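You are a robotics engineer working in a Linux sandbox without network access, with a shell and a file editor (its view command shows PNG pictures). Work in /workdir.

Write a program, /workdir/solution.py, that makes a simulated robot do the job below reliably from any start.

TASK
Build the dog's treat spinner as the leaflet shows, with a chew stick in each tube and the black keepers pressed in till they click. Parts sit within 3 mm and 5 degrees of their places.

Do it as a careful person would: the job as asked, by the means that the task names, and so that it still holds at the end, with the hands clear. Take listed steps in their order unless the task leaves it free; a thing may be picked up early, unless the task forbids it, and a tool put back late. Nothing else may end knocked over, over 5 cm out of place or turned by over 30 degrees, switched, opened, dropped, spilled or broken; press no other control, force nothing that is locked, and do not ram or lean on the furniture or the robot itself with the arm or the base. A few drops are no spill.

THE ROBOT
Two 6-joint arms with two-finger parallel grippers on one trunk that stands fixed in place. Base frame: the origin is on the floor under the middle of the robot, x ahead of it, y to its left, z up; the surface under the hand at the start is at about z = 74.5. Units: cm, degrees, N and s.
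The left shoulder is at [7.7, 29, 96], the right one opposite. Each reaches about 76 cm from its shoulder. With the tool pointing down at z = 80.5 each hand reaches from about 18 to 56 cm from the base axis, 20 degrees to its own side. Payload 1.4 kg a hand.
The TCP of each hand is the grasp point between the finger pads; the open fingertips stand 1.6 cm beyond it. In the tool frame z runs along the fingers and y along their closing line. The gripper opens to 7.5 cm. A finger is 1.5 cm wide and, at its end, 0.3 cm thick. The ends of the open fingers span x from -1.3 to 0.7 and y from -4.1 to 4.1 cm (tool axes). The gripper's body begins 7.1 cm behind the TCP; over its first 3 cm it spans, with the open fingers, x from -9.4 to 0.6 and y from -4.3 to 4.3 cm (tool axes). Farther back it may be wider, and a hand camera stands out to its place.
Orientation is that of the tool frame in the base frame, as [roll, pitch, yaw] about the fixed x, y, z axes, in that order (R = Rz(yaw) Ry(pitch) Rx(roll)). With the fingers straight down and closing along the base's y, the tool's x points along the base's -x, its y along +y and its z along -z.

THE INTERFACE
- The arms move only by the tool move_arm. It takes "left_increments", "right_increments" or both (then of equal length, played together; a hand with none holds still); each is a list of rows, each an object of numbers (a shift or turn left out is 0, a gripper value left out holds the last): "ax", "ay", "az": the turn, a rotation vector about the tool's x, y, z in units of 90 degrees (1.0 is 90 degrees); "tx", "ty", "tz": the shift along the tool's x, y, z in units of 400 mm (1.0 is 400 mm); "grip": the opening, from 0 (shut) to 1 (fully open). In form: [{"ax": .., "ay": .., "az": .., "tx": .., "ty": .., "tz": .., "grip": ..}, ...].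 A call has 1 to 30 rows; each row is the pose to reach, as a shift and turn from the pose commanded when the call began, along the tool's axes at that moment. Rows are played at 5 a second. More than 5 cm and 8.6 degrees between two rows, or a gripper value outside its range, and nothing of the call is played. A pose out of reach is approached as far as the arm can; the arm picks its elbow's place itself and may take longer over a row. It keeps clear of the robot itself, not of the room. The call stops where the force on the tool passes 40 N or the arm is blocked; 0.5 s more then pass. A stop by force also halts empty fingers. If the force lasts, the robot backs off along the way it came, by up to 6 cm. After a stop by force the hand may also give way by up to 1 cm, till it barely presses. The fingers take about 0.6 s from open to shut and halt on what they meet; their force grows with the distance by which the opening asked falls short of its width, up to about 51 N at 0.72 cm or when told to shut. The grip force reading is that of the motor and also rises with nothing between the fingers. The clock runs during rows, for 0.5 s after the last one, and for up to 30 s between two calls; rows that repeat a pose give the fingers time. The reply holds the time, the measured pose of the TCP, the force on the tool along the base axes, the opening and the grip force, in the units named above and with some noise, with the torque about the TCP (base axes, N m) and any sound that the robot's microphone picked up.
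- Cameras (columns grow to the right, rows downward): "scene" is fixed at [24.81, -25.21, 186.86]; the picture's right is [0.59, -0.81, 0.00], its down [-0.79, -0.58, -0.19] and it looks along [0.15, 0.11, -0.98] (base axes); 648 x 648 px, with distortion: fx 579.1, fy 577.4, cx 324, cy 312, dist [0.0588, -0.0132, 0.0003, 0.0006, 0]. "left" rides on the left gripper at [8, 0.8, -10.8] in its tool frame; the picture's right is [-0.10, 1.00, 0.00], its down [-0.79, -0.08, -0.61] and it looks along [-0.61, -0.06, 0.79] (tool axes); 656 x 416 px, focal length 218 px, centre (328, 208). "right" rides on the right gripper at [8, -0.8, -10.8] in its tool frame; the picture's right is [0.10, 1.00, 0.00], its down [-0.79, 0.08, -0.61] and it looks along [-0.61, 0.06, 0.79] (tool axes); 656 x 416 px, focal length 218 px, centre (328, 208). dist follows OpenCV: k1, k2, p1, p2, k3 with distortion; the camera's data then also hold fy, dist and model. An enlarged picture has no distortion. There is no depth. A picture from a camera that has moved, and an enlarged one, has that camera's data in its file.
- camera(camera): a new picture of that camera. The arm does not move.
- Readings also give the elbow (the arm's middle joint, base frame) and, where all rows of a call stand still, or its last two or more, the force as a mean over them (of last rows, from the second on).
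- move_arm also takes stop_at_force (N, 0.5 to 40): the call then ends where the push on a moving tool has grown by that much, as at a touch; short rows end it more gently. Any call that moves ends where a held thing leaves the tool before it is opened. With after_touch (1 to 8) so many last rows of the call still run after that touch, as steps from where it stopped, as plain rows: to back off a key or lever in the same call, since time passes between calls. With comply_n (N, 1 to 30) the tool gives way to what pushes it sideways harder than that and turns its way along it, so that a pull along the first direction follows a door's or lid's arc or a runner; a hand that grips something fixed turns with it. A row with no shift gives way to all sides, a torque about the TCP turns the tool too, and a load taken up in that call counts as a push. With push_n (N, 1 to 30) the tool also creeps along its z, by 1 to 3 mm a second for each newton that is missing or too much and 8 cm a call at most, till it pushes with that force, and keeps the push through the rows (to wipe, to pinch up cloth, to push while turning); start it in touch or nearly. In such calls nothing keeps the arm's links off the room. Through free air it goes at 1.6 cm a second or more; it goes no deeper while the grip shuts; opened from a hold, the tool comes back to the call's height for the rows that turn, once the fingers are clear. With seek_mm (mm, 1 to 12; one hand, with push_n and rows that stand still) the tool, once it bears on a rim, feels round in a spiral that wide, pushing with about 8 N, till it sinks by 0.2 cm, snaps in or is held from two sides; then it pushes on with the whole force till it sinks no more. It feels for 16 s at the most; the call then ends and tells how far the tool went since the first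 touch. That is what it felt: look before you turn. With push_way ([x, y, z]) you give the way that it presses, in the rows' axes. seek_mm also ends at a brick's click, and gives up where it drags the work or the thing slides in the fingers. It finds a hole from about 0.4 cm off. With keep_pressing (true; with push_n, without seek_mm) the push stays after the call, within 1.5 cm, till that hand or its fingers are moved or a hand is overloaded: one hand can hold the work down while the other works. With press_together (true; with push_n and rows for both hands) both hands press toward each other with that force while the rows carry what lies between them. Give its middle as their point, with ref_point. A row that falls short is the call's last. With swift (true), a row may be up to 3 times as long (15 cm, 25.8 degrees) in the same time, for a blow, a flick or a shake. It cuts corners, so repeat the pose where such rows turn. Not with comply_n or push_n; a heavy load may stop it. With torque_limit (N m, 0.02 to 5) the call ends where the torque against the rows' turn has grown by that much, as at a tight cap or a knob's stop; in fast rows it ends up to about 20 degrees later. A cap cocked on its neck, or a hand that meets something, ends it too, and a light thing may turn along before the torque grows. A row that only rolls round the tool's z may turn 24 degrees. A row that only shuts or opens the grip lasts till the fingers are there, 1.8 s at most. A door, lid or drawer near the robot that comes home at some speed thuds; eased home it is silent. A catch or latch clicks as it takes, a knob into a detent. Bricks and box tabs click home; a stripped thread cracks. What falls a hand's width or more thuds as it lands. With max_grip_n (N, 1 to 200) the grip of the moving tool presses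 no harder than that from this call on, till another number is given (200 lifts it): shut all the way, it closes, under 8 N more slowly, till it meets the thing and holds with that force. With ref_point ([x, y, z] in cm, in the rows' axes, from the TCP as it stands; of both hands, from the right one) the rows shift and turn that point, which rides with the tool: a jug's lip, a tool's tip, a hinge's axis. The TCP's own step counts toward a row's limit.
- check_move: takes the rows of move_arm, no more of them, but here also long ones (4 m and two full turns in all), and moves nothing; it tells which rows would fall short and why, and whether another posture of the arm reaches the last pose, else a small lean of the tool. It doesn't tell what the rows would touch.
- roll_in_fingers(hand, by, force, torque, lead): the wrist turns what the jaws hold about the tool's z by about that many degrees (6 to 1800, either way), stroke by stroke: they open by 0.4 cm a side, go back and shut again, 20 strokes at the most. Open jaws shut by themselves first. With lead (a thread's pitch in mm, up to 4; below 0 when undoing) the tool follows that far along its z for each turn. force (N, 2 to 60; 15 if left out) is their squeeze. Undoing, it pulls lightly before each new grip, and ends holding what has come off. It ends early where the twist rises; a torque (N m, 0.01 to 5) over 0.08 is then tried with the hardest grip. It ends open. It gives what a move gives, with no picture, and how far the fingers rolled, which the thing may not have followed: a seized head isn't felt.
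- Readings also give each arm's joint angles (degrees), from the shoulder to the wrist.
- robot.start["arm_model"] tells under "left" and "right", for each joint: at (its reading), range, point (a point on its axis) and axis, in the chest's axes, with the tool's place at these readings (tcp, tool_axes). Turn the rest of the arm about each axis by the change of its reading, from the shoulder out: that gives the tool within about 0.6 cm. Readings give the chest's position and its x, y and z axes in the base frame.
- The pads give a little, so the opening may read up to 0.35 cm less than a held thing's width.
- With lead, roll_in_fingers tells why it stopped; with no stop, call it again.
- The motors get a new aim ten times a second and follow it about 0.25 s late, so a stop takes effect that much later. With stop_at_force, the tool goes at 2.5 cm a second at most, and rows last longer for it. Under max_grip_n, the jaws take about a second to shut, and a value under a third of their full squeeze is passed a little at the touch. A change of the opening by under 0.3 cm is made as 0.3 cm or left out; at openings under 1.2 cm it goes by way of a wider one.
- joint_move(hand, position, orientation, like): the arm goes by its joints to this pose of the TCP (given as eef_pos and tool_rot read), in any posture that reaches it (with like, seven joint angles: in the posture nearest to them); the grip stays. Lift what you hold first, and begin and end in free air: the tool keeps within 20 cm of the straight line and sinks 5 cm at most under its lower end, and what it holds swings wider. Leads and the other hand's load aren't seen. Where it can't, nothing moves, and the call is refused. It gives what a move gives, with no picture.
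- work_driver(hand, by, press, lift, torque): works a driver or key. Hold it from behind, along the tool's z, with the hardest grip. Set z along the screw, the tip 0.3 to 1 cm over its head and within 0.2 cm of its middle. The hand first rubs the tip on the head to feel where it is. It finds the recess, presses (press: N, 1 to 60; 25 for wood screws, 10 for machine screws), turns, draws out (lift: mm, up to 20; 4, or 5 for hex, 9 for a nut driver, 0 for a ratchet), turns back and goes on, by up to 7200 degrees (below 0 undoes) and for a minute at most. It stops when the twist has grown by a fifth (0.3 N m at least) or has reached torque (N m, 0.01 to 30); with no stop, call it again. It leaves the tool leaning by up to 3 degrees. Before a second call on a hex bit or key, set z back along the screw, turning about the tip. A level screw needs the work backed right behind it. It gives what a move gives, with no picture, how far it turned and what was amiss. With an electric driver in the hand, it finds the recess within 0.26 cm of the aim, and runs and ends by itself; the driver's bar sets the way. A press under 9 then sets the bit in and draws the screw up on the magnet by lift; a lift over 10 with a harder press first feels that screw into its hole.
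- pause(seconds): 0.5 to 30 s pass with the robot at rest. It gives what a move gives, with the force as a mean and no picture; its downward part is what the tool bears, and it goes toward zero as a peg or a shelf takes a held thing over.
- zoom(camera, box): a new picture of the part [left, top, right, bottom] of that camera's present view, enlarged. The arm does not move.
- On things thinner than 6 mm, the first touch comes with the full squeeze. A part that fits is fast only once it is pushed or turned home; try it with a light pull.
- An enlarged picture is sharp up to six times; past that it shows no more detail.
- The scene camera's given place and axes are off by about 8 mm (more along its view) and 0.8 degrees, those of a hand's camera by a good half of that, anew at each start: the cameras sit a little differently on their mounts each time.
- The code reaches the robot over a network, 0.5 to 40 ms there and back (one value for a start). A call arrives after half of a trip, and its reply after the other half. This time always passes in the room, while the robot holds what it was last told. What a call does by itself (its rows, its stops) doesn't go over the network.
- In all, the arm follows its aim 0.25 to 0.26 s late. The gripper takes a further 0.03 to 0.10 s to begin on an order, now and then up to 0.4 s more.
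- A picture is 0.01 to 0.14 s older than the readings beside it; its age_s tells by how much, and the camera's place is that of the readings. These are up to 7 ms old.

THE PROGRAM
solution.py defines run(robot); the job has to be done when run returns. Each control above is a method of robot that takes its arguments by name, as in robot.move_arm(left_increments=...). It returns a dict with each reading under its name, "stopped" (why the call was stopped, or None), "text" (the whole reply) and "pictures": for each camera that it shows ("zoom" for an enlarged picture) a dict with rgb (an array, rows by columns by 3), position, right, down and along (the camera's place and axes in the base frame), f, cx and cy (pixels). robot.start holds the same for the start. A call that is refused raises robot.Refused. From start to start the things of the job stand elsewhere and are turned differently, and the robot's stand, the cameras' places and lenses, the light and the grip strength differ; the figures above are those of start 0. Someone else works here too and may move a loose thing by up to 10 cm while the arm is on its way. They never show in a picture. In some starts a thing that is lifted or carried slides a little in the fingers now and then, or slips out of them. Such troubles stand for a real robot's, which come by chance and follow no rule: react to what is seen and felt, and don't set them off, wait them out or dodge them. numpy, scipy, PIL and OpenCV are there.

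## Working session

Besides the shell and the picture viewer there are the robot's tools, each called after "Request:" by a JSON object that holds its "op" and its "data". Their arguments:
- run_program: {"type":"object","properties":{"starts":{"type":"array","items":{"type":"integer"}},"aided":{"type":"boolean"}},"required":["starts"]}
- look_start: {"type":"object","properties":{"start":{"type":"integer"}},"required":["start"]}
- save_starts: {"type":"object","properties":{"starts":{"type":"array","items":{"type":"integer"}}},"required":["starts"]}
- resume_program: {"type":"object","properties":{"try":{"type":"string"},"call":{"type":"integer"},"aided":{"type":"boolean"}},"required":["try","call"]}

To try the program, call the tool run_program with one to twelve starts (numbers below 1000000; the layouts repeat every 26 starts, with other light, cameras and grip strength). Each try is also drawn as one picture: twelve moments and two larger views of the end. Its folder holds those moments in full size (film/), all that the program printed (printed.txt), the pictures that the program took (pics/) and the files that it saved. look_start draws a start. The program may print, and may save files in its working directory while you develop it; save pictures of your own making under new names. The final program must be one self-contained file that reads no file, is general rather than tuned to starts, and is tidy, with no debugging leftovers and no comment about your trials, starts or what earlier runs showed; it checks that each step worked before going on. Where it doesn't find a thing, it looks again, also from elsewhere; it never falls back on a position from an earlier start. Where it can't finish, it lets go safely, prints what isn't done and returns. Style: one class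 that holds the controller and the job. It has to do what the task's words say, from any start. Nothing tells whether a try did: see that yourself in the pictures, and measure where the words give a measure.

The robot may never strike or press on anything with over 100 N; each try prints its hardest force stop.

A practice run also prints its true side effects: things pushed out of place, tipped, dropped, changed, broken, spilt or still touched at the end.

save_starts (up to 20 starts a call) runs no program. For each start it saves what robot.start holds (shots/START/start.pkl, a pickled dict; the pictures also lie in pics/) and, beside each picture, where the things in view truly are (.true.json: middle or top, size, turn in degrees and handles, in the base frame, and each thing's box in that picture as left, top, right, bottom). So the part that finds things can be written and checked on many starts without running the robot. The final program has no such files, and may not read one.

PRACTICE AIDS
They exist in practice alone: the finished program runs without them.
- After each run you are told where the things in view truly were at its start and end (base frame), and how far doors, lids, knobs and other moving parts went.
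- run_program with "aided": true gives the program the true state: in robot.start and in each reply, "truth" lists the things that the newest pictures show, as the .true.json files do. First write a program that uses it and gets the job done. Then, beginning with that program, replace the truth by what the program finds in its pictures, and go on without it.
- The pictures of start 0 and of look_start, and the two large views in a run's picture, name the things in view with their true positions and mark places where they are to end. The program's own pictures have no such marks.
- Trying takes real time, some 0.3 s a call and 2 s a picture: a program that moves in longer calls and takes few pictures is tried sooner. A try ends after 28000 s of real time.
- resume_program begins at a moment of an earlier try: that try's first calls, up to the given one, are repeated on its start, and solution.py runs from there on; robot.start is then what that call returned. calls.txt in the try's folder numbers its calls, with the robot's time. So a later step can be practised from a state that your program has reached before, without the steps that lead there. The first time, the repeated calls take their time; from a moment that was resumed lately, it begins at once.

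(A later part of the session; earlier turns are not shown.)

```bash
cd /workdir && wc -l src/*.py && cat src/10_geom.py src/20_shapes.py src/25_grasps.py
```

```text
   83 src/10_geom.py
  257 src/20_shapes.py
   96 src/25_grasps.py
  212 src/30_vision.py
  132 src/35_spot.py
  229 src/40_robot.py
  139 src/50_see.py
   92 src/60_find.py
  160 src/70_plan.py
  181 src/80_act.py
   77 src/90_job.py
   45 src/dev.py
   30 src/exp2.py
   25 src/spy.py
 1758 total
"""Builds the dog's treat spinner: posts, tubes, keepers and chew sticks, in the leaflet's order.

Things are found and followed by fitting edge models to the camera pictures. Each hand camera is
located against the work board, which shows where the soft arm truly is. A planner chooses grasps
and regrasps that are in reach and clear, and each step is checked by eye before the next begins.
Lengths are in cm and angles in radians; poses are 4 x 4 matrices, in the board's frame unless noted.
"""
import collections
import functools
import itertools
from types import SimpleNamespace as Record

import cv2
import numpy as np
from scipy.spatial import ConvexHull, cKDTree
from scipy.spatial.transform import Rotation

DEG = np.pi / 180
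X, Y, Z = np.eye(3)


# ---------------------------------------------------------------- poses

def rot(axis, angle):
    """Rotation matrices about a coordinate axis (0, 1 or 2)."""
    angle = np.asarray(angle, float)
    i, j = (axis + 1) % 3, (axis + 2) % 3
    R = np.zeros(angle.shape + (3, 3))
    R[..., axis, axis] = 1
    R[..., i, i] = R[..., j, j] = np.cos(angle)
    R[..., j, i] = np.sin(angle)
    R[..., i, j] = -np.sin(angle)
    return R


def pose(R, p=(0, 0, 0)):
    T = np.zeros(np.broadcast_shapes(np.shape(R)[:-2], np.shape(p)[:-1]) + (4, 4))
    T[..., :3, :3], T[..., :3, 3], T[..., 3, 3] = R, p, 1
    return T


def shift(p):
    return pose(np.eye(3), p)


def inverse(T):
    R = np.swapaxes(T[..., :3, :3], -1, -2)
    return pose(R, -(R @ T[..., :3, 3:])[..., 0])


def apply(T, points):
    """Points (n x 3) carried by one pose or by a stack of poses."""
    return np.asarray(points) @ np.swapaxes(T[..., :3, :3], -1, -2) + T[..., None, :3, 3]


def twist(v, pivot):
    """The motion that turns by the rotation vector v[3:] about pivot and shifts by v[:3]."""
    R = Rotation.from_rotvec(v[..., 3:]).as_matrix()
    return pose(R, pivot - R @ pivot + v[..., :3])


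def difference(A, B):
    """Shift and rotation vector, along the base axes, that take pose B to pose A."""
    turn = Rotation.from_matrix(A[:3, :3] @ B[:3, :3].T).as_rotvec()
    return np.r_[A[:3, 3] - B[:3, 3], turn]


def apart(A, B):
    """Distance and angle between two poses."""
    v = difference(A, B)
    return np.linalg.norm(v[:3]), np.linalg.norm(v[3:])


def spread(shifts, turns, R=np.eye(3)):
    """Covariance of a pose, from its deviations (cm, degrees) along and about the axes of R."""
    root = np.kron(np.eye(2), R) * np.r_[np.ones(3) * shifts, np.ones(3) * turns * DEG]
    return root @ root.T


def unit(v):
    return v / np.maximum(np.linalg.norm(v, axis=-1, keepdims=True), 1e-9)


# ---------------------------------------------------------------- shapes

def box(x, y, z):
    """Corners of a box; each extent is a (low, high) pair or a half width."""
    return np.array(list(itertools.product(*[e if np.ndim(e) else (-e, e) for e in (x, y, z)])), float)


def drum(radius, low, high, sides=32):
    a = np.arange(sides) * 2 * np.pi / sides
    return np.vstack([np.c_[radius * np.cos(a), radius * np.sin(a), np.full(sides, z)] for z in (low, high)])


def convex(points):
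    hull = ConvexHull(points)
    corners = hull.points[hull.vertices]
    centre = (corners.min(0) + corners.max(0)) / 2
    return Record(hull=hull, planes=np.unique(hull.equations.round(6) + 0.0, axis=0), corners=corners,
                  centre=centre, radius=np.linalg.norm(corners - centre, axis=1).max())


def outside(solid, points):
    """How far points lie outside the farthest face of a convex solid."""
    return (points @ solid.planes[:, :3].T + solid.planes[:, 3]).max(-1)


def sample_edges(edges, step):
    """Evenly spaced rows of (point, direction, two face normals) on edges given as (from, to, normals)."""
    edges = np.array(edges, float)
    length = np.linalg.norm(edges[:, 1] - edges[:, 0], axis=1)
    ends = np.cumsum(length)
    at = np.arange(step / 2, ends[-1], step)
    k = np.searchsorted(ends, at)
    rows = edges[k]
    way = unit(rows[:, 1] - rows[:, 0])
    rows[:, 0], rows[:, 1] = rows[:, 1] - way * (ends[k] - at)[:, None], way
    return rows


def thinned(points, step):
    return points[np.unique(np.floor(points / step), axis=0, return_index=True)[1]]


def make_shape(pieces, step, marks=(), blocks=(), hollows=(), blur=0.02):
    """A shape of convex pieces, with outlines (marks) on level faces and plain blocks to keep clear of."""
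    solids, rows = [convex(p) for p in pieces], []
    for solid in solids:
        hull, edges = solid.hull, []
        for i, j in itertools.product(range(len(hull.simplices)), range(3)):
            a, b = hull.equations[[i, hull.neighbors[i, j]], :3]
            if i < hull.neighbors[i, j] and a @ b < 0.9999:
                edges.append([*hull.points[np.delete(hull.simplices[i], j)], a, b])
        own = sample_edges(edges, step)
        P, _, A, B = own.transpose(1, 0, 2)
        cos = (A * B).sum(1, keepdims=True)
        probes = np.array([P + 0.01 * A - 0.03 * unit(B - cos * A), P + 0.01 * B - 0.03 * unit(A - cos * B),
                           P + 0.02 * (A + B)])
        covered = np.zeros(probes.shape[:2], bool)
        for other in solids:
            covered |= outside(other, probes) < 0
        rows.append(own[np.where(covered[0] == covered[1], ~covered[0], covered[2])])
    for line in marks:
        rows.append(sample_edges([[a, b, Z, Z] for a, b in zip(line, line[1:])], min(step, 0.25)))
    P, way, A, B = np.concatenate(rows).transpose(1, 0, 2)
    cos = (A * B).sum(1)
    corners = np.vstack([s.corners for s in solids])
    core = P - 0.45 * unit(A + B)
    core = thinned(core[np.min([outside(solid, core) for solid in solids], 0) < -0.2], 4 * step)
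    return Record(solids=solids, points=P, ways=way, faces=(A, B), crease=(cos < 0.6) | (cos > 0.9999),
                  corners=corners, blocks=blocks, hollows=[convex(h) for h in hollows], blur=blur, core=core,
                  skin=thinned(np.vstack([corners, P]), 0.7))


def with_edges(shape, keep):
    """The shape with only some of its edge points."""
    shape.points, shape.ways, shape.crease = shape.points[keep], shape.ways[keep], shape.crease[keep]
    shape.faces = [face[keep] for face in shape.faces]
    return shape


def oblong(x, y, z, half_x, half_y):
    return np.array([(x + i * half_x, y + j * half_y, z) for i, j in ((1, 1), (1, -1), (-1, -1), (-1, 1), (1, 1))])


def arc(radius, z, first=0, last=360):
    a = np.linspace(first, last, 33) * DEG
    return np.c_[radius * np.cos(a), radius * np.sin(a), np.full(33, z)]


def rounded(corners, radius):
    """A box with its edges rounded off."""
    centre = corners.mean(0)
    inner = corners - radius * np.sign(corners - centre)
    dents = [np.roll([1, 0.41, 0.41], k) for k in range(3)]
    return np.vstack([inner + radius * d * np.sign(corners - centre) for d in dents])


# The board's frame lies in the middle of its top, x away from the robot. Each part's frame lies in
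# its middle and is parallel to the board's once the part is built in.
BASE_TOP, TABLE_TOP, TABLE_FRONT = 2.2, -0.8, -21.0
POST_Y = 6.2 * np.array([1.5, 0.5, -0.5, -1.5])
TUBE_Y = (POST_Y[1:] + POST_Y[:-1]) / 2
POST_RACK = [(-4.0, 20.75 + 5.5 * k, 1.6) for k in range(4)]
KEEPER_RACK = [(-12.5, 20.75 + 5.5 * k, 1.1) for k in range(4)]
CUPS = [(-12.5, -21.0 - 7.0 * k, 0.0) for k in range(3)]
MAT_POINTS = np.array(list(itertools.product(range(-16, 17, 2), range(-40, 41, 2), [0.05])))
HALF_TURN = pose(rot(2, np.pi))


def plank_shape(pieces, holes, marks=(), blocks=None, hollows=()):
    """A shape with holes that reach down to the mat. Its long edges get fewer points than its short ones."""
    hollows = [*hollows, *(np.vstack([hole, hole * (1, 1, 0)]) for hole in holes)]
    shape = make_shape(pieces, 0.4, [*holes, *marks], blocks or pieces, hollows)
    return with_edges(shape, (np.abs(shape.ways[:, 1]) < 0.99) | (np.arange(len(shape.ways)) % 5 < 2))


def board_shape():
    boxes = [box(17, 41, (TABLE_TOP, 0)), box((-6.2, -1.8), (18.5, 39.5), (0, 1.6)),
             box((-14.5, -10.5), (18.5, 39.5), (0, 1.1))]
    holes = [oblong(*hole, 1.47, 0.67) for hole in POST_RACK] + [oblong(*hole, 0.49, 0.87) for hole in KEEPER_RACK]
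    return plank_shape(boxes + [drum(1.65, 0, 2.0) + cup for cup in CUPS], holes, (),
                       boxes + [drum(1.7, 0, 2.0, 8) + cup for cup in CUPS], [drum(1.1, 0, 2.0) + cup for cup in CUPS])


def base_shape():
    bone = np.vstack([arc(0.93, BASE_TOP, 143, -90) + (0.76, 3.33, 0), (0.75, 0, BASE_TOP)])
    return plank_shape([box(8.5, 13.5, (0, BASE_TOP))], [oblong(0, y, BASE_TOP, 1.41, 0.61) for y in POST_Y],
                       [bone * (i, j, 1) - 5.69 * X for i in (1, -1) for j in (1, -1)])


def post_shape():
    prong = np.vstack([box((0.44, 2), 0.89, (4.2, 5.98)), box((0.66, 2), 0.89, (4.2, 6.2))])
    tenon = np.vstack([box(1.4, 0.61, (-6.0, -4.6)), box(1.2, 0.45, (-6.2, -4.6))])
    return make_shape([box(2, 0.89, (-4.6, 4.2)), prong, prong * (-1, 1, 1), tenon], 0.25,
                      blocks=[box(2, 0.9, (-4.6, 6.2)), box(1.4, 0.6, (-6.2, -4.6))])


def keeper_shape():
    cap = box(1.98, 0.87, (-0.18, 1.2))
    tongue = np.vstack([box(0.4, 0.78, (-1.05, -0.18)), box(0.25, 0.78, (-1.2, -0.18))])
    shape = make_shape([rounded(cap, 0.15), tongue], 0.15, blocks=[cap, box(0.4, 0.8, (-1.2, -0.2))])
    shape.crease[:] = False
    return shape


def tube_shape():
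    lay, axle = rot(0, 90 * DEG), 2.1 * Z
    pins = [drum(radius, side * start, side * end, 16) @ lay + axle
            for side in (1, -1) for radius, start, end in ((0.41, 2.02, 3.0), (0.72, 1.75, 2.02))]
    return make_shape([drum(1.9, -4.75, 4.75, 48)] + pins, 0.2, [arc(1.54, 4.75)],
                      [drum(1.92, -4.75, 4.75, 20), box(0.4, 3.0, 0.4) + axle], [drum(1.55, -4.5, 4.75)])


SHAPES = {"board": board_shape(), "base": base_shape(), "post": post_shape(), "keeper": keeper_shape(),
          "tube": tube_shape(), "stick": make_shape([drum(0.95, -4.8, 4.8)], 0.3, blocks=[drum(1.0, -4.8, 4.8, 12)], blur=0.12)}


# ---------------------------------------------------------------- arms

SIDE = {"left": 1, "right": -1}
JOINT_LOW = np.array([-140, -88, -88, -178, -88, -118]) * DEG
JOINT_HIGH = np.array([140, 118, 85, -2, 88, 118]) * DEG
POINT_DOWN = np.diag([-1.0, 1, -1])
JOINT_STIFFNESS = 100 * np.array([400, 400, 400, 11, 11, 11])
FULL_OPENING, EMPTY_OPENING, ARM_LENGTH, TABLE_HEIGHT = 7.5, 0.3, 52.0, 74.5
REST = {hand: np.array([42 * side, -15, 0, -40, 0, 0]) * DEG for hand, side in SIDE.items()}


def arm_frames(hand, q):
    """Frames of the shoulder, elbow, forearm's end, wrist and tool at the joint angles q."""
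    T, frames = pose(rot(2, q[..., 0]), (6, 30 * SIDE[hand], 96)), []
    for k, (axis, link) in enumerate([(1, (2, 0, 0)), (1, (0, 0, 26.4)), (1, (24.5, 0, 6)), (0, (0, 0, -7.4))]):
        T = T @ pose(rot(axis, q[..., k + 1]), link)
        frames.append(T)
    return frames + [T @ pose(rot(2, q[..., 5])) @ pose(POINT_DOWN, (-4.4, 0, -16.63))]


def solve_arm(hand, T):
    """Joint angles, with their margin, for tool poses in the robot's base frame."""
    R = T[..., :3, :3]
    wrist = T[..., :3, 3] - R @ (4.4, 0, 16.63) - (6, 30 * SIDE[hand], 96)
    swing = np.arctan2(wrist[..., 1], wrist[..., 0])
    M = rot(2, -swing) @ R @ POINT_DOWN
    pitch = np.arctan2(M[..., 0, 2], M[..., 2, 2])
    out = np.hypot(wrist[..., 0], wrist[..., 1]) - 2 + 7.4 * np.sin(pitch)
    up = wrist[..., 2] + 7.4 * np.cos(pitch)
    upper, fore = 26.4, np.hypot(24.5, 6)
    bend = np.arccos(np.clip((out ** 2 + up ** 2 - upper ** 2 - fore ** 2) / (2 * upper * fore), -1, 1))
    lean = np.arctan2(out, up) - np.arctan2(fore * np.sin(bend), upper + fore * np.cos(bend))
    elbow = bend - np.arctan2(24.5, 6)
    q = np.stack([swing, lean, elbow, pitch - lean - elbow, -np.arcsin(np.clip(M[..., 1, 2], -1, 1)),
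                  np.arctan2(M[..., 1, 0], M[..., 1, 1])], -1)
    return q, joint_margin(q)


def joint_torques(hand, q, point, force):
    """The joints' torques (N cm) with which the tool exerts a force at a point given in its own frame."""
    frames = arm_frames(hand, q)
    axes = np.array([Z] + [T[:3, 1] for T in frames[:3]] + [frames[3][:3, 0], frames[3][:3, 2]])
    origins = np.array([(6, 30 * SIDE[hand], 96)] + [T[:3, 3] for T in frames[:4] + frames[3:4]])
    return np.cross(axes, apply(frames[-1], [point]) - origins) @ force


def joint_margin(q):
    """How many degrees the joints keep from their ends and from a stretched elbow."""
    bend = q[..., 2] + np.arctan2(24.5, 6)
    return np.minimum(np.minimum(q - JOINT_LOW, JOINT_HIGH - q).min(-1), (bend - 15 * DEG) / 2) / DEG


def hand_pieces(opening):
    """Convex pieces of a hand in its tool frame: fingertips, the rest of the fingers, slide and motor."""
    levels = [box((back, 0.6), (opening / 2 + inner, opening / 2 + outer), (z, z)) for back, inner, outer, z in
              ((-0.6, 0.02, 0.28, 1.46), (-3.0, 0.16, 0.72, -0.9), (-7.3, 0.3, 2.7, -4.6), (-9.4, 0.3, 2.7, -5.0),
               (-9.4, 0.3, 2.7, -6.8))]
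    fingers = [np.vstack(levels[a:b]) * (1, side, 1) for a, b in ((0, 2), (1, 3), (2, 5)) for side in (1, -1)]
    return fingers + [box((-9.4, 0.6), 4.6, (-8.8, -6.1)), drum(3.3, -20, -8.8, 8) - 4.4 * X]


def fingertip_shape():
    """The outline of the open fingertips."""
    shape = make_shape(hand_pieces(FULL_OPENING)[:2], 0.1)
    shape.crease[:] = False
    return with_edges(shape, shape.points[:, 2] > -0.85)


@functools.lru_cache(None)
def hand_balls(width, gap):
    """Balls (x, y, z, radius) that cover a hand, margin included, as it shuts on width from gap a side."""
    def line(a, b, count):
        return np.linspace(a, b, count)

    inner, outer = width / 2 - 0.05, width / 2 + gap
    half = []
    for y in ((inner, inner, inner + 0.4), (outer + 0.2, outer + 0.65, outer + 2.6)):
        half += [line((0.5, y[0], 1.5, 0.2), (-0.55, y[0], 1.5, 0.2), 3),
                 line((0.5, y[0], 1.5, 0.2), (0.5, y[1], -0.9, 0.25), 5)[1:],
                 line((-0.55, y[0], 1.5, 0.2), (-2.9, y[1], -0.9, 0.25), 6)[1:],
                 line((0.5, y[1], -0.9, 0.25), (0.5, y[2], -4.6, 0.5), 5)[1:],
                 line((-2.9, y[1], -0.9, 0.25), (-6.8, y[2], -4.4, 0.5), 6)[1:],
                 line((-8.1, y[2], -4.8, 0.5), (-9.3, y[2], -5.1, 0.5), 2)]
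    side = max(outer + 2.2, 4.0)
    half += [line((0.1, side, -6.8, 1.0), (-8.9, side, -6.8, 1.0), 6),
             line((0.1, 0.8, -6.8, 1.0), (0.1, side, -6.8, 1.0), 4)[:3],
             line((-8.9, 0.8, -6.8, 1.0), (-8.9, side, -6.8, 1.0), 4)[:3],
             line((-1.8, 1.5, -8.0, 2.3), (-7.0, 1.5, -8.0, 2.3), 3)]
    middle = [line((-4.4, 0, -10.5, 4.0), (-4.4, 0, -16.6, 4.6), 3), [(-8.2, 0, -9.8, 2.3), (8.6, 0, -12.0, 2.4)],
              line((0.5, 0, -12.2, 1.4), (6, 0, -12.2, 1.6), 4)]
    half = np.vstack(half)
    return np.float32(np.vstack([half, half * (1, -1, 1, 1)] + middle))


def arm_balls(hand, q):
    """Centres and radii of balls that cover the forearm and the wrist."""
    _, elbow, end, wrist, _ = arm_frames(hand, q)
    centres = [apply(elbow, [(8, 0, 6), (14, 0, 6), (20, 0, 6)]), apply(end, [(0, 0, 0), (5.5, 0, -2), (5.5, 0, -7.4)])]
    return np.concatenate(centres, -2), np.array([5, 5, 5, 5, 4.5, 4.8])


# ---------------------------------------------------------------- grasps and places

FINGER_GAP = 0.3
SNUG = {kind: np.r_[shifts, np.array(turns) * DEG] for kind, shifts, turns in (
    ("post", (0.6, 0.6, 0.5), (6, 6, 6)), ("tube", (0.6, 0.6, 0.6), (7, 12, 7)),
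    ("keeper", (0.4, 0.17, 0.4), (8, 6, 6)), ("stick", (1.0, 1.0, 1.2), (12, 12, 180)))}
FOOT = {"post": -6.2, "tube": 2.1, "keeper": -1.2, "stick": -4.8}
PAD_POINT, FINGERTIP = 1.0 * Z, 1.5 * Z


def grasp_lines(kind):
    """Closing directions of a part, each with the width and the points that the pads may aim at."""
    if kind == "post":
        return [(X, 4.0, list(itertools.product([0], (-0.4, 0, 0.4), (-3.8, -2, 0, 1.5, 3, 4.2, 5.4)))),
                (Y, 1.8, list(itertools.product((-1, 0, 1), [0], (-2, 0, 1.5, 3))))]
    if kind == "keeper":
        return [(X, 4.0, list(itertools.product([0], (-0.5, -0.25, 0, 0.25, 0.5), (0.2, 0.5, 0.8, 1.0)))),
                (Y, 1.8, list(itertools.product((-1.6, -1.2, -0.6, 0, 0.6, 1.2, 1.6), [0], (0.2, 0.6, 0.9, 1.15)))),
                (Z, 1.4, list(itertools.product((-1.5, 1.5), (-0.2, 0.2), [0.5])))]
    if kind == "tube":
        return [(rot(2, a) @ X, 3.8, [(0, 0, z) for z in (-2, 0, 2, 3, 4)]) for a in np.arange(0, 180, 15) * DEG]
    return [(rot(2, a) @ X, 2.0, [(0, 0, z) for z in (0, 2, 3.6, 4.2)]) for a in np.arange(0, 180, 15) * DEG]


@functools.lru_cache(None)
def grasps(kind):
    """All ways to hold a part: tool poses in its frame, widths, and costs that grow as the pads get less of it."""
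    shape = SHAPES[kind]
    solids = [convex(block) for block in shape.blocks]
    pad = np.array([(x, 0, z) for x in np.arange(-1.3, 0.6, 0.2) for z in np.arange(-0.7, 1.6, 0.2) if x - z > -2.2])
    poses, widths, costs = [], [], []
    for line, width, aims in grasp_lines(kind):
        across = Z if line[2] == 0 else X
        frames = np.array([np.c_[np.cross(y, across), y, across] for y in (line, -line)])
        turns = np.arange(0, 360, 5 if kind == "keeper" else 10) * DEG
        R = (frames[:, None] @ rot(1, turns)).reshape(-1, 1, 3, 3)
        T = pose(R, np.array(aims) - R @ PAD_POINT).reshape(-1, 4, 4)
        share = (outside(solids[0], apply(T, pad)) < 0).mean(1)
        if kind in ("tube", "stick"):
            touch = apply(T, pad)
            share = 2 * ((np.hypot(touch[..., 0], touch[..., 1]) < 0.3) & (np.abs(touch[..., 2]) < 4.7)).mean(1)
        fits = share > 0.13
        skin = apply(inverse(T), shape.skin)
        for k, piece in enumerate(hand_pieces(width) + [box((-1.5, 10), 2, (-13.5, -10.5))]):
            near = outside(convex(piece), skin) < (0.6 if k < 6 else 1.0)
            fits &= ~(near & ((np.abs(skin[..., 1]) > width / 2 + 0.05) | (k >= 6))).any(1)
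        if kind == "tube" and abs(line[1]) > 0.6:
            fits &= (apply(T, [PAD_POINT])[:, 0, 2] > 2.5) & (T[:, 2, 2] < 0)
        lever = np.linalg.norm(apply(T, [PAD_POINT])[:, 0], axis=1)
        poses.append(T[fits])
        widths.append(np.full(fits.sum(), width))
        costs.append((3 * np.exp(-share / 0.15) + 0.04 * lever)[fits])
    return Record(T=np.concatenate(poses), width=np.concatenate(widths), cost=np.concatenate(costs))


def place(T, cost=0.0, entry=0.0, proud=0.0, way=(0, 0, 3.0), seat=False):
    """Somewhere to put a part. It comes from T + way, is guided from entry above T, and is let go proud above T."""
    return Record(T=T, on_base=T, cost=cost, entry=entry, proud=proud, way=np.array(way), seat=seat, part=None)


def seats(kind):
    """Where the parts of a kind belong, from left to right."""
    rows, z, entry, proud, way = {"post": (POST_Y, 6.8, 1.6, 0, (0, 0, 3.5)),
                                  "tube": (TUBE_Y, 9.3, 2.0, 0, (-5, 0, 2.7)),
                                  "keeper": (POST_Y, 13.2, 1.0, 0, (0, 0, 3.0)),
                                  "stick": (TUBE_Y, 10.2, 8.7, 0.4, (0, 0, 10.2))}[kind]
    return [place(shift((0, y, z)), 0, entry, proud, way, True) for y in rows]


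def top_of(part):
    """The point of a part's main block that lies straight above that block's middle."""
    solid = convex(apply(part.T, part.shape.blocks[0]))
    lids = solid.planes[solid.planes[:, 2] > 0.01]
    return solid.centre - Z * ((lids[:, :3] @ solid.centre + lids[:, 3]) / lids[:, 2]).max()


def column(points):
    """An obstacle: the points and everything under them, since the hands come from above."""
    solid = convex(np.vstack([points, points * (1, 1, 0) - 30 * Z]))
    solid.low, solid.high, solid.planes = solid.corners.min(0), solid.corners.max(0), np.float32(solid.planes)
    return solid


def clearance(centres, radii, obstacles, horizon=1.0):
    """For each set of balls (n x balls x 3), its least room to each obstacle (n x obstacles), up to horizon."""
    room = np.full((len(centres), len(obstacles)), horizon)
    if len(centres):
        radii = np.broadcast_to(radii, centres.shape[1:2])
        low, high = centres.min(0) - radii[:, None] - horizon, centres.max(0) + radii[:, None] + horizon
        for k, solid in enumerate(obstacles):
            near = ((low < solid.high) & (high > solid.low)).all(1)
            if near.any():
                room[:, k] = (outside(solid, centres[:, near]) - radii[near]).min(1).clip(max=horizon)
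    return room
```

```bash
cd /workdir && cat src/40_robot.py src/50_see.py
```

```text
# ---------------------------------------------------------------- the job

class SpinnerBuilder:
    """Drives the two arms and their cameras through the whole assembly."""

    GRIP_FORCE = {"post": 200, "keeper": 200, "tube": 30, "stick": 20}
    PLAY = np.r_[[0.12] * 3, [0.3 * DEG] * 3]

    def __init__(self, robot):
        self.robot = robot
        self.rng = np.random.default_rng(0)
        self.board = Record(kind="board", shape=SHAPES["board"], T=np.eye(4))
        self.base = Record(kind="base", shape=SHAPES["base"], T=np.eye(4))
        self.parts, self.last_seen = [], []
        self.clicks = 0
        self.seats = {kind: seats(kind) for kind in ("post", "tube", "keeper", "stick")}
        self.arms = [Record(name=name, first=7 + 18 * k, held=None, mat=np.full(3, 110.0)) for k, name in enumerate(SIDE)]
        self.read(robot.start)
        for arm in self.arms:
            arm.mount = inverse(arm.reading) @ camera_pose(robot.start["pictures"][arm.name])
            arm.command, arm.command_doubt = arm.reading, spread(0.03, 0.05)
        # A Kalman filter holds where the board lies (x, y, z, yaw), where the base lies on it (x, y, yaw) and,
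        # for each arm, the errors of its joint readings, the error of its camera's mount and its present play.
        per_arm = np.r_[np.array([1, 1, 2, 1.5, 1.8, 2.2]) * DEG, [0.4] * 3, [0.5 * DEG] * 3, self.PLAY]
        self.state = np.r_[ARM_LENGTH, 0, TABLE_HEIGHT - TABLE_TOP, np.zeros(40)]
        self.cov = np.diag(np.r_[0, 0, 0.5, 0, 0.1, 0.1, 0.3 * DEG, per_arm, per_arm] ** 2)

    # ------------------------------------------------------------ where the arms are

    def read(self, reply):
        self.reply = reply
        self.clicks += any(line.startswith("heard") and ("snap" in line or "click" in line) for line in reply["text"].splitlines())
        for arm in self.arms:
            R = Rotation.from_euler("xyz", reply[arm.name + "_tool_rot"], degrees=True).as_matrix()
            arm.reading = pose(R, reply[arm.name + "_eef_pos"])
            arm.opening = reply[arm.name + "_gripper_width"]
            arm.force = np.array(reply[arm.name + "_force"])
            arm.q = solve_arm(arm.name, arm.reading)[0]
            if arm.held:
                arm.held.T = self.tool(arm) @ arm.hold

    def stand(self, state=None):
        """Pose of the robot's base frame."""
        state = self.state if state is None else state
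        return inverse(pose(rot(2, state[3]), state[:3]))

    @staticmethod
    def base_pose(state):
        return pose(rot(2, state[6]), (state[4], state[5], 0))

    def unsettle(self, shifts):
        """Allow for the base, and a little for the board, having been pushed by about that many cm."""
        self.cov[:7, :7] += np.diag((shifts * np.array([0.2, 0.2, 0, 0.3 * DEG, 1, 1, 4 * DEG])) ** 2)

    def things(self, ignored=None):
        return [thing for thing in [self.board, self.base] + self.parts if thing is not ignored]

    def tool(self, arm, q=None, state=None):
        """True pose of the tool when the joints read q."""
        state = self.state if state is None else state
        errors, _, play = state[arm.first:arm.first + 18].reshape(3, 6)
        T = arm_frames(arm.name, (arm.q if q is None else q) + errors)[-1]
        return self.stand(state) @ T @ twist(play, -8 * Z)

    def mount(self, arm, state=None):
        state = self.state if state is None else state
        return twist(state[arm.first + 6:arm.first + 12], arm.mount[:3, 3]) @ arm.mount

    def camera(self, arm, state=None):
        return self.tool(arm, state=state) @ self.mount(arm, state)

    def joints_for(self, arm, T):
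        """Joint readings that put the tool truly at T, and their margin in degrees."""
        errors, _, play = self.state[arm.first:arm.first + 18].reshape(3, 6)
        q, margin = solve_arm(arm.name, inverse(self.stand()) @ T @ inverse(twist(play, -8 * Z)))
        return q - errors, np.minimum(margin, joint_margin(q - errors))

    def loosen(self, arm, distance):
        """The farther an arm goes, the less is known of its play."""
        keep, k = np.exp(-0.02 - distance / 20), np.arange(arm.first + 12, arm.first + 18)
        self.state[k] *= keep
        self.cov[k] *= keep
        self.cov[:, k] *= keep
        self.cov[k, k] += (1 - keep ** 2) * self.PLAY ** 2

    # ------------------------------------------------------------ moving

    def send(self, arm, rows, **options):
        """One call of move_arm. Raises InterruptedError if it is stopped or the held part is gone."""
        before = arm.reading
        self.read(self.robot.move_arm(**{arm.name + "_increments": rows}, **options))
        self.loosen(arm, np.dot(apart(arm.reading, before), (1, 20)))
        if self.reply["stopped"]:
            arm.command, arm.command_doubt = arm.reading, spread(0.5, 1.0)
            raise InterruptedError(self.reply["stopped"])

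    def drive(self, arm, joints, opening=None, in_touch=False, **options):
        """Play a list of joint readings as rows."""
        for first in range(0, len(joints), 30):
            chunk, rows = arm_frames(arm.name, np.array(joints[first:first + 30]))[-1], []
            for D in inverse(arm.command) @ chunk:
                values = np.r_[Rotation.from_matrix(D[:3, :3]).as_rotvec() / (90 * DEG), D[:3, 3] / 40]
                rows.append(dict(zip(("ax", "ay", "az", "tx", "ty", "tz"), values.tolist())))
            if opening is not None:
                rows[0]["grip"] = float(np.clip(opening / FULL_OPENING, 0, 1))
            self.send(arm, rows, **options)
            self.follow_command(arm, chunk[-1], in_touch)
            if arm.held and arm.opening < EMPTY_OPENING:
                raise InterruptedError(f"the {arm.held.kind} has slipped out")

    @staticmethod
    def follow_command(arm, command, in_touch):
        """Keep track of the pose that rows start from; in free air the readings scatter around it."""
        carry, way = np.eye(6), command[:3, 3] - arm.command[:3, 3]
        carry[:3, 3:] = np.cross(way, np.eye(3))
        doubt = carry @ arm.command_doubt @ carry.T + spread(0.01, 0.02)
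        gain = doubt @ np.linalg.inv(doubt + spread(0.08, 0.25) * (1 + np.linalg.norm(way) / 5)) * (not in_touch)
        arm.command = twist(gain @ difference(arm.reading, command), command[:3, 3]) @ command
        arm.command_doubt = doubt - gain @ doubt

    def grip(self, arm, opening, **options):
        self.send(arm, [{"grip": float(np.clip(opening / FULL_OPENING, 0, 1))}] * 2, **options)

    def slide(self, arm, T, step=1.5, **options):
        """Move the tool to T in a straight line, step cm a row."""
        start = self.tool(arm, solve_arm(arm.name, arm.command)[0])
        v = difference(T, start)
        count = int(max(np.linalg.norm(v[:3]) / step, np.linalg.norm(v[3:]) / (4 * DEG))) + 1
        shares = np.r_[np.arange(1, count + 1) / (count + 0.25), 1]
        self.drive(arm, self.joints_for(arm, twist(shares[:, None] * v, start[:3, 3]) @ start)[0], **options)

    def bear(self, arm, poses, point, force):
        """Take the tool through the poses, aimed so far past them that it exerts a force at a point (in its own frame).

        The joints give way unevenly, so an aim straight below would also push sideways.
        """
        errors = self.state[arm.first:arm.first + 6]
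        joints = [q + joint_torques(arm.name, q + errors, point, force) / JOINT_STIFFNESS
                  for q in self.joints_for(arm, np.reshape(poses, (-1, 4, 4)))[0]]
        self.drive(arm, self.rows_between(arm, [solve_arm(arm.name, arm.command)[0]] + joints, 0.5), in_touch=True)

    def rows_between(self, arm, corners, step=3.5):
        """Joint readings along straight lines in joint space, spaced as rows may be."""
        rows = []
        for a, b in zip(corners, corners[1:]):
            T = arm_frames(arm.name, np.linspace(a, b, 13))[-1]
            moves = np.linalg.norm(np.diff(T[:, :3, 3], axis=0), axis=1)
            turns = np.linalg.norm(np.diff(T[:, :3, :3], axis=0), axis=(1, 2)) / np.sqrt(2) / DEG
            rows += list(np.linspace(a, b, int(12 * np.maximum(moves, turns / 2.1).max() / step) + 2)[1:])
        return np.array(rows)

    def room_along(self, arm, joints, obstacles, opening, horizon):
        """Least room of the arm, the hand and what it holds at each of the joint readings."""
        T = self.tool(arm, joints)
        balls = hand_balls(round(opening, 1), 0)
        if arm.held:
            skin = apply(arm.hold, arm.held.shape.skin)
            balls = np.vstack([balls, np.c_[skin, np.full(len(skin), 0.1)]])
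        links, radii = arm_balls(arm.name, joints)
        centres = np.concatenate([apply(T, balls[:, :3]), apply(self.stand(), links)], 1)
        return clearance(centres, np.r_[balls[:, 3], radii], obstacles, horizon).min(1)

    def route(self, arm, goal, opening):
        """A short, roomy way through joint space to the goal, or None.

        It comes as the rows before and after the place where the fingers go to the opening, short ones where it is tight.
        """
        obstacles, start, wanted = self.obstacles(arm.held), arm.q, 2.5
        at_ends = np.r_[self.room_along(arm, start[None], obstacles, arm.opening, wanted),
                        self.room_along(arm, goal[None], obstacles, opening, wanted)]
        ends = self.tool(arm, np.array([start, goal]))

        def raised(q, T):
            options = [[]]
            for height in (4, 8, 12, 17):
                above, margin = self.joints_for(arm, shift(height * Z) @ T)
                options += [[above]] * int(margin > 1) + [[q - height * DEG * np.array([0, 1.6, 0, 0, 0, 0])]]
            return options + [[q - np.array([0, 15, 25, 0, 0, 0]) * DEG], [q - np.array([0, 40, 0, 0, 0, 0]) * DEG]]

        ways = [np.clip([start, *a, *b, goal], np.minimum(JOINT_LOW, start), np.maximum(JOINT_HIGH, start))
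                for a in raised(start, ends[0]) for b in raised(goal, ends[1])]
        ways.sort(key=lambda way: np.linalg.norm(np.diff(way, axis=0) * (4, 4, 3, 2, 2, 1), axis=1).sum())
        best, least = None, -1.8
        for way in ways:
            joints = np.vstack([start, self.rows_between(arm, way, 1.2)])
            gone = np.linalg.norm(self.tool(arm, joints)[:, None, :3, 3] - ends[:, :3, 3], axis=2)
            needed = (at_ends - 0.4 + 0.15 * gone).min(1).clip(max=wanted)
            room = after = self.room_along(arm, joints, obstacles, arm.opening, wanted)
            if opening != arm.opening:
                after = self.room_along(arm, joints, obstacles, opening, wanted)
            k = np.argmax(np.minimum(room, after))
            room = np.r_[room[:k + 1], after[k + 1:]]
            spare = (room - needed).min()
            if spare > least and (room > np.minimum(needed, 0.3)).all() and after[k] > min(room[k] - 0.01, 0.3):
                time = np.cumsum(np.interp(room, (1.3, wanted), (1, 0.34))).astype(int)
                kept = np.diff(time, prepend=-1) > 0
                best, least = ([*joints[:k][kept[:k]], joints[k]], [*joints[k:][kept[k:]], goal]), spare
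                if spare > -0.01:
                    break
        return best

    def travel(self, arm, goal, opening=None):
        """Go through free air to the joint readings goal, with the other arm out of the way."""
        if goal is not REST[arm.name]:
            self.rest(self.other(arm))
        same = opening is None or abs(opening - arm.opening) < 0.3
        for _ in range(3):
            legs = self.route(arm, goal, arm.opening if same else opening)
            if legs and same:
                return self.drive(arm, legs[0] + legs[1])
            if legs:
                self.drive(arm, legs[0][1:])
                return self.drive(arm, 3 * legs[0][-1:] + legs[1], opening)
            self.rise(arm, 5)
        raise InterruptedError("there is no clear way")

    def rise(self, arm, height):
        """Lift the tool along the faces of its fingers, as far as it can go up to height."""
        T = self.tool(arm)
        steps = shift(np.linspace(0, height, 6)[:, None] * unit(Z - T[2, 1] * T[:3, 1])) @ T
        self.slide(arm, steps[np.cumprod(self.joints_for(arm, steps[1:])[1] > -2).sum()])

    def other(self, arm):
        return self.arms[arm is self.arms[0]]

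    def rest(self, arm):
        if np.abs(arm.q - REST[arm.name]).max() > 5 * DEG:
            self.travel(arm, REST[arm.name])

    # ------------------------------------------------------------ seeing

    def enlarged(self, camera, local=None):
        """An enlarged picture around points given in the camera's frame, or else of its whole view."""
        lens = self.robot.start["pictures"][camera]
        size = np.array(lens["rgb"].shape[1::-1])
        middle = half = size / 2
        if local is not None:
            uv = (local[:, :2] / np.maximum(local[:, 2:], 1) * lens["f"] + (lens["cx"], lens["cy"])).clip(0, size)
            half = size / 2 * np.clip((np.ptp(uv, axis=0) / size).max(), 0.2, 0.5)
            middle = ((uv.min(0) + uv.max(0)) / 2).clip(half, size - half)
        corners = [round(float(v)) for v in (*(middle - half), *(middle + half))]
        return self.robot.zoom(camera=camera, box=corners)["pictures"]["zoom"]

    def hand_view(self, arm):
        """A wide picture from a hand's camera, with the hand itself masked."""
        picture = self.enlarged(arm.name)
        arm.reading = camera_pose(picture) @ inverse(arm.mount)
        arm.q = solve_arm(arm.name, arm.reading)[0]
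        blinds = [apply(inverse(self.mount(arm)), piece) for piece in hand_pieces(arm.opening)]
        return make_view(self.camera(arm), picture, blinds)

    def learn(self, model, view, marks, screens, least=0.5):
        """Fit a view, whose pose is model(state), to things of known pose (marks), and tell the filter if it fits."""
        def expected():
            return [s for thing in marks for s in sightings(thing, [view], screens)]

        here = model(self.state)
        H = np.array([difference(model(self.state + step), here) for step in 1e-4 * np.eye(len(self.state))]).T / 1e-4
        doubt = H @ self.cov @ H.T
        gain = self.cov @ H.T @ np.linalg.inv(doubt)
        slack = max(0.3, 0.7 * np.sqrt(np.trace(doubt[:3, :3])))
        best = None
        for tries in (0, 500, 500, 1500):
            state, view.T = self.state, here
            for again in (False, True):
                seen, eye, v = expected(), view.T[:3, 3], np.zeros(6)
                if tries and not again:
                    v = search_motion(seen, eye, doubt, slack, self.rng, tries, 8, 100)
                v, left = refine_motion(seen, eye, doubt, v, 0.2 if again else max(0.3, slack / 3))
                state = state - gain @ v
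                view.T = model(state)
            share = edge_share(expected())
            if share > least:
                best, least = (state, self.cov - gain @ (doubt - left) @ gain.T), share
            if least > (0.8 if tries or slack < 0.4 else 1):
                break
        if best:
            self.state, self.cov = best[0], (best[1] + best[1].T) / 2
        view.T = model(self.state)
        return least if best else 0.0

    def look(self, arm, *focuses):
        """A wide picture and one for each set of points, from a camera that is then located by the board."""
        view = self.hand_view(arm)
        for points in focuses:
            view.tiles.append(make_tile(self.enlarged(arm.name, apply(inverse(view.T), points)), view))
        view.fit = self.learn(lambda state: self.camera(arm, state), view, [self.board], self.things()), self.see_base(arm, view)
        if arm.held:
            arm.held.T = self.tool(arm) @ arm.hold
        mat = colours_at(MAT_POINTS, view, self.things())
        if len(mat) > 150 and view.T[2, 3] > 25:
            arm.mat = np.median(mat, 0)
        view.mat = arm.mat
        return view

    def see_base(self, arm, view):
        """Follow the base, which lies loose on the board, with all that is built on it."""
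        share, cov = 0.0, self.cov.copy()
        marks = [self.base] + [part for part in self.parts if part.kind == "post" and part.done]
        shown = sum(len(s.points) for thing in marks for s in sightings(thing, [view], self.things()))
        for shifts in (0, 1.0):
            if not share and shown > 60:
                self.unsettle(shifts)
                share = self.learn(lambda state: self.base.T @ inverse(self.base_pose(state)) @ self.camera(arm, state),
                                   view, marks, self.things(), 0.65)
        if not share:
            self.cov = cov
        view.T, self.base.T = self.camera(arm), self.base_pose(self.state)
        for seat in itertools.chain(*self.seats.values()):
            seat.T = self.base.T @ seat.on_base
            if seat.part:
                seat.part.T = self.base.T @ seat.part.on_base
        return share

    def see_fingertips(self, arm):
        """Learn from the open fingertips' outline how the camera sits on the hand."""
        tips = Record(shape=fingertip_shape(), T=np.eye(4))
        view = make_view(self.mount(arm), self.enlarged(arm.name, apply(inverse(self.mount(arm)), 1.3 * tips.shape.corners)))
        return self.learn(lambda state: self.mount(arm, state), view, [tips], [])

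    def viewpoint(self, arm, target, eye):
        """Joint readings, clear of everything, that bring the camera near eye with target in view beside the fingers."""
        obstacles, best = self.obstacles(arm.held), arm.q
        for scatter in (70, 30, 14, 7, 3):
            q = best + scatter * DEG * self.rng.normal(size=(6000, 6))
            q = np.vstack([best, q[joint_margin(q) > 4]])
            C = self.tool(arm, q) @ self.mount(arm)
            sight = unit(apply(inverse(C), [target])[:, 0])
            cost = (np.linalg.norm(C[:, :3, 3] - eye, axis=1) / 5 + (sight[:, 0] / 0.45) ** 2
                    + ((np.arctan2(-sight[:, 1], sight[:, 2]) / DEG - 24) / 6) ** 2 + 0.5 * np.linalg.norm(q - arm.q, axis=1))
            top = np.argsort(cost)[:30]
            best = q[top[np.argmin(cost[top] - 20 * self.room_along(arm, q[top], obstacles, FULL_OPENING, 4.0))]]
        return best

    def look_from(self, target, offset, radius, arm=None):
        """Look at the region within radius of target from about target + offset, by default with the nearer arm."""
        eye = np.add(target, offset)
        arm = arm or self.arms[int(apply(inverse(self.stand()), [eye])[0, 1] < 0)]
        self.travel(arm, self.viewpoint(arm, target, eye), None if arm.held else FULL_OPENING)
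        return self.look(arm, target + box(radius, radius, min(radius, 3)))

    def find_board(self, tolerance):
        """Search the table for the work board, with the scene camera or else with either hand's."""
        grid = np.array(list(itertools.product(np.arange(-21, 22, 1.5), np.arange(-24, 25, 1.5), [0], [0], [0],
                                               np.arange(-20, 21, 2.5) * DEG)))
        for arm in [None] + self.arms:
            if arm:
                self.travel(arm, self.viewpoint(arm, np.zeros(3), np.array([-15, 8 * SIDE[arm.name], 45])))
                view, doubt = self.hand_view(arm), spread(1.0, 2.5)
            else:
                picture = self.enlarged("scene")
                view, doubt = make_view(self.stand() @ camera_pose(picture), picture), spread(1.2, 0.8)
            seen, fits = sightings(self.board, [view], []) + sightings(self.base, [view], []), []
            merit = np.concatenate([edge_match(seen, twist(some, np.zeros(3)), 1.2, 150) for some in np.array_split(grid, 8)])
            for _ in range(6):
                v = grid[np.argmax(merit)]
                merit[np.linalg.norm((grid - v) * (1, 1, 0, 0, 0, 30), axis=1) < 4] = 0
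                guess = Record(shape=self.board.shape, T=twist(v, np.zeros(3)))
                fits.append((fit_pose(guess, [view], [], doubt, 1.2, self.rng), guess.T))
            share, T = max(fits, key=lambda fit: fit[0])
            if share > 0.45:
                T = inverse(self.stand()) @ T
                if np.dot(apart(T, inverse(self.stand())), (1, 30)) > tolerance:
                    self.state[[0, 1, 3]] = T[0, 3], T[1, 3], np.arctan2(T[1, 0], T[0, 0])
                    self.cov[:4, :4] += np.diag([1.5, 1.5, 0, 1.5 * DEG]) ** 2
                return True
        return False
```

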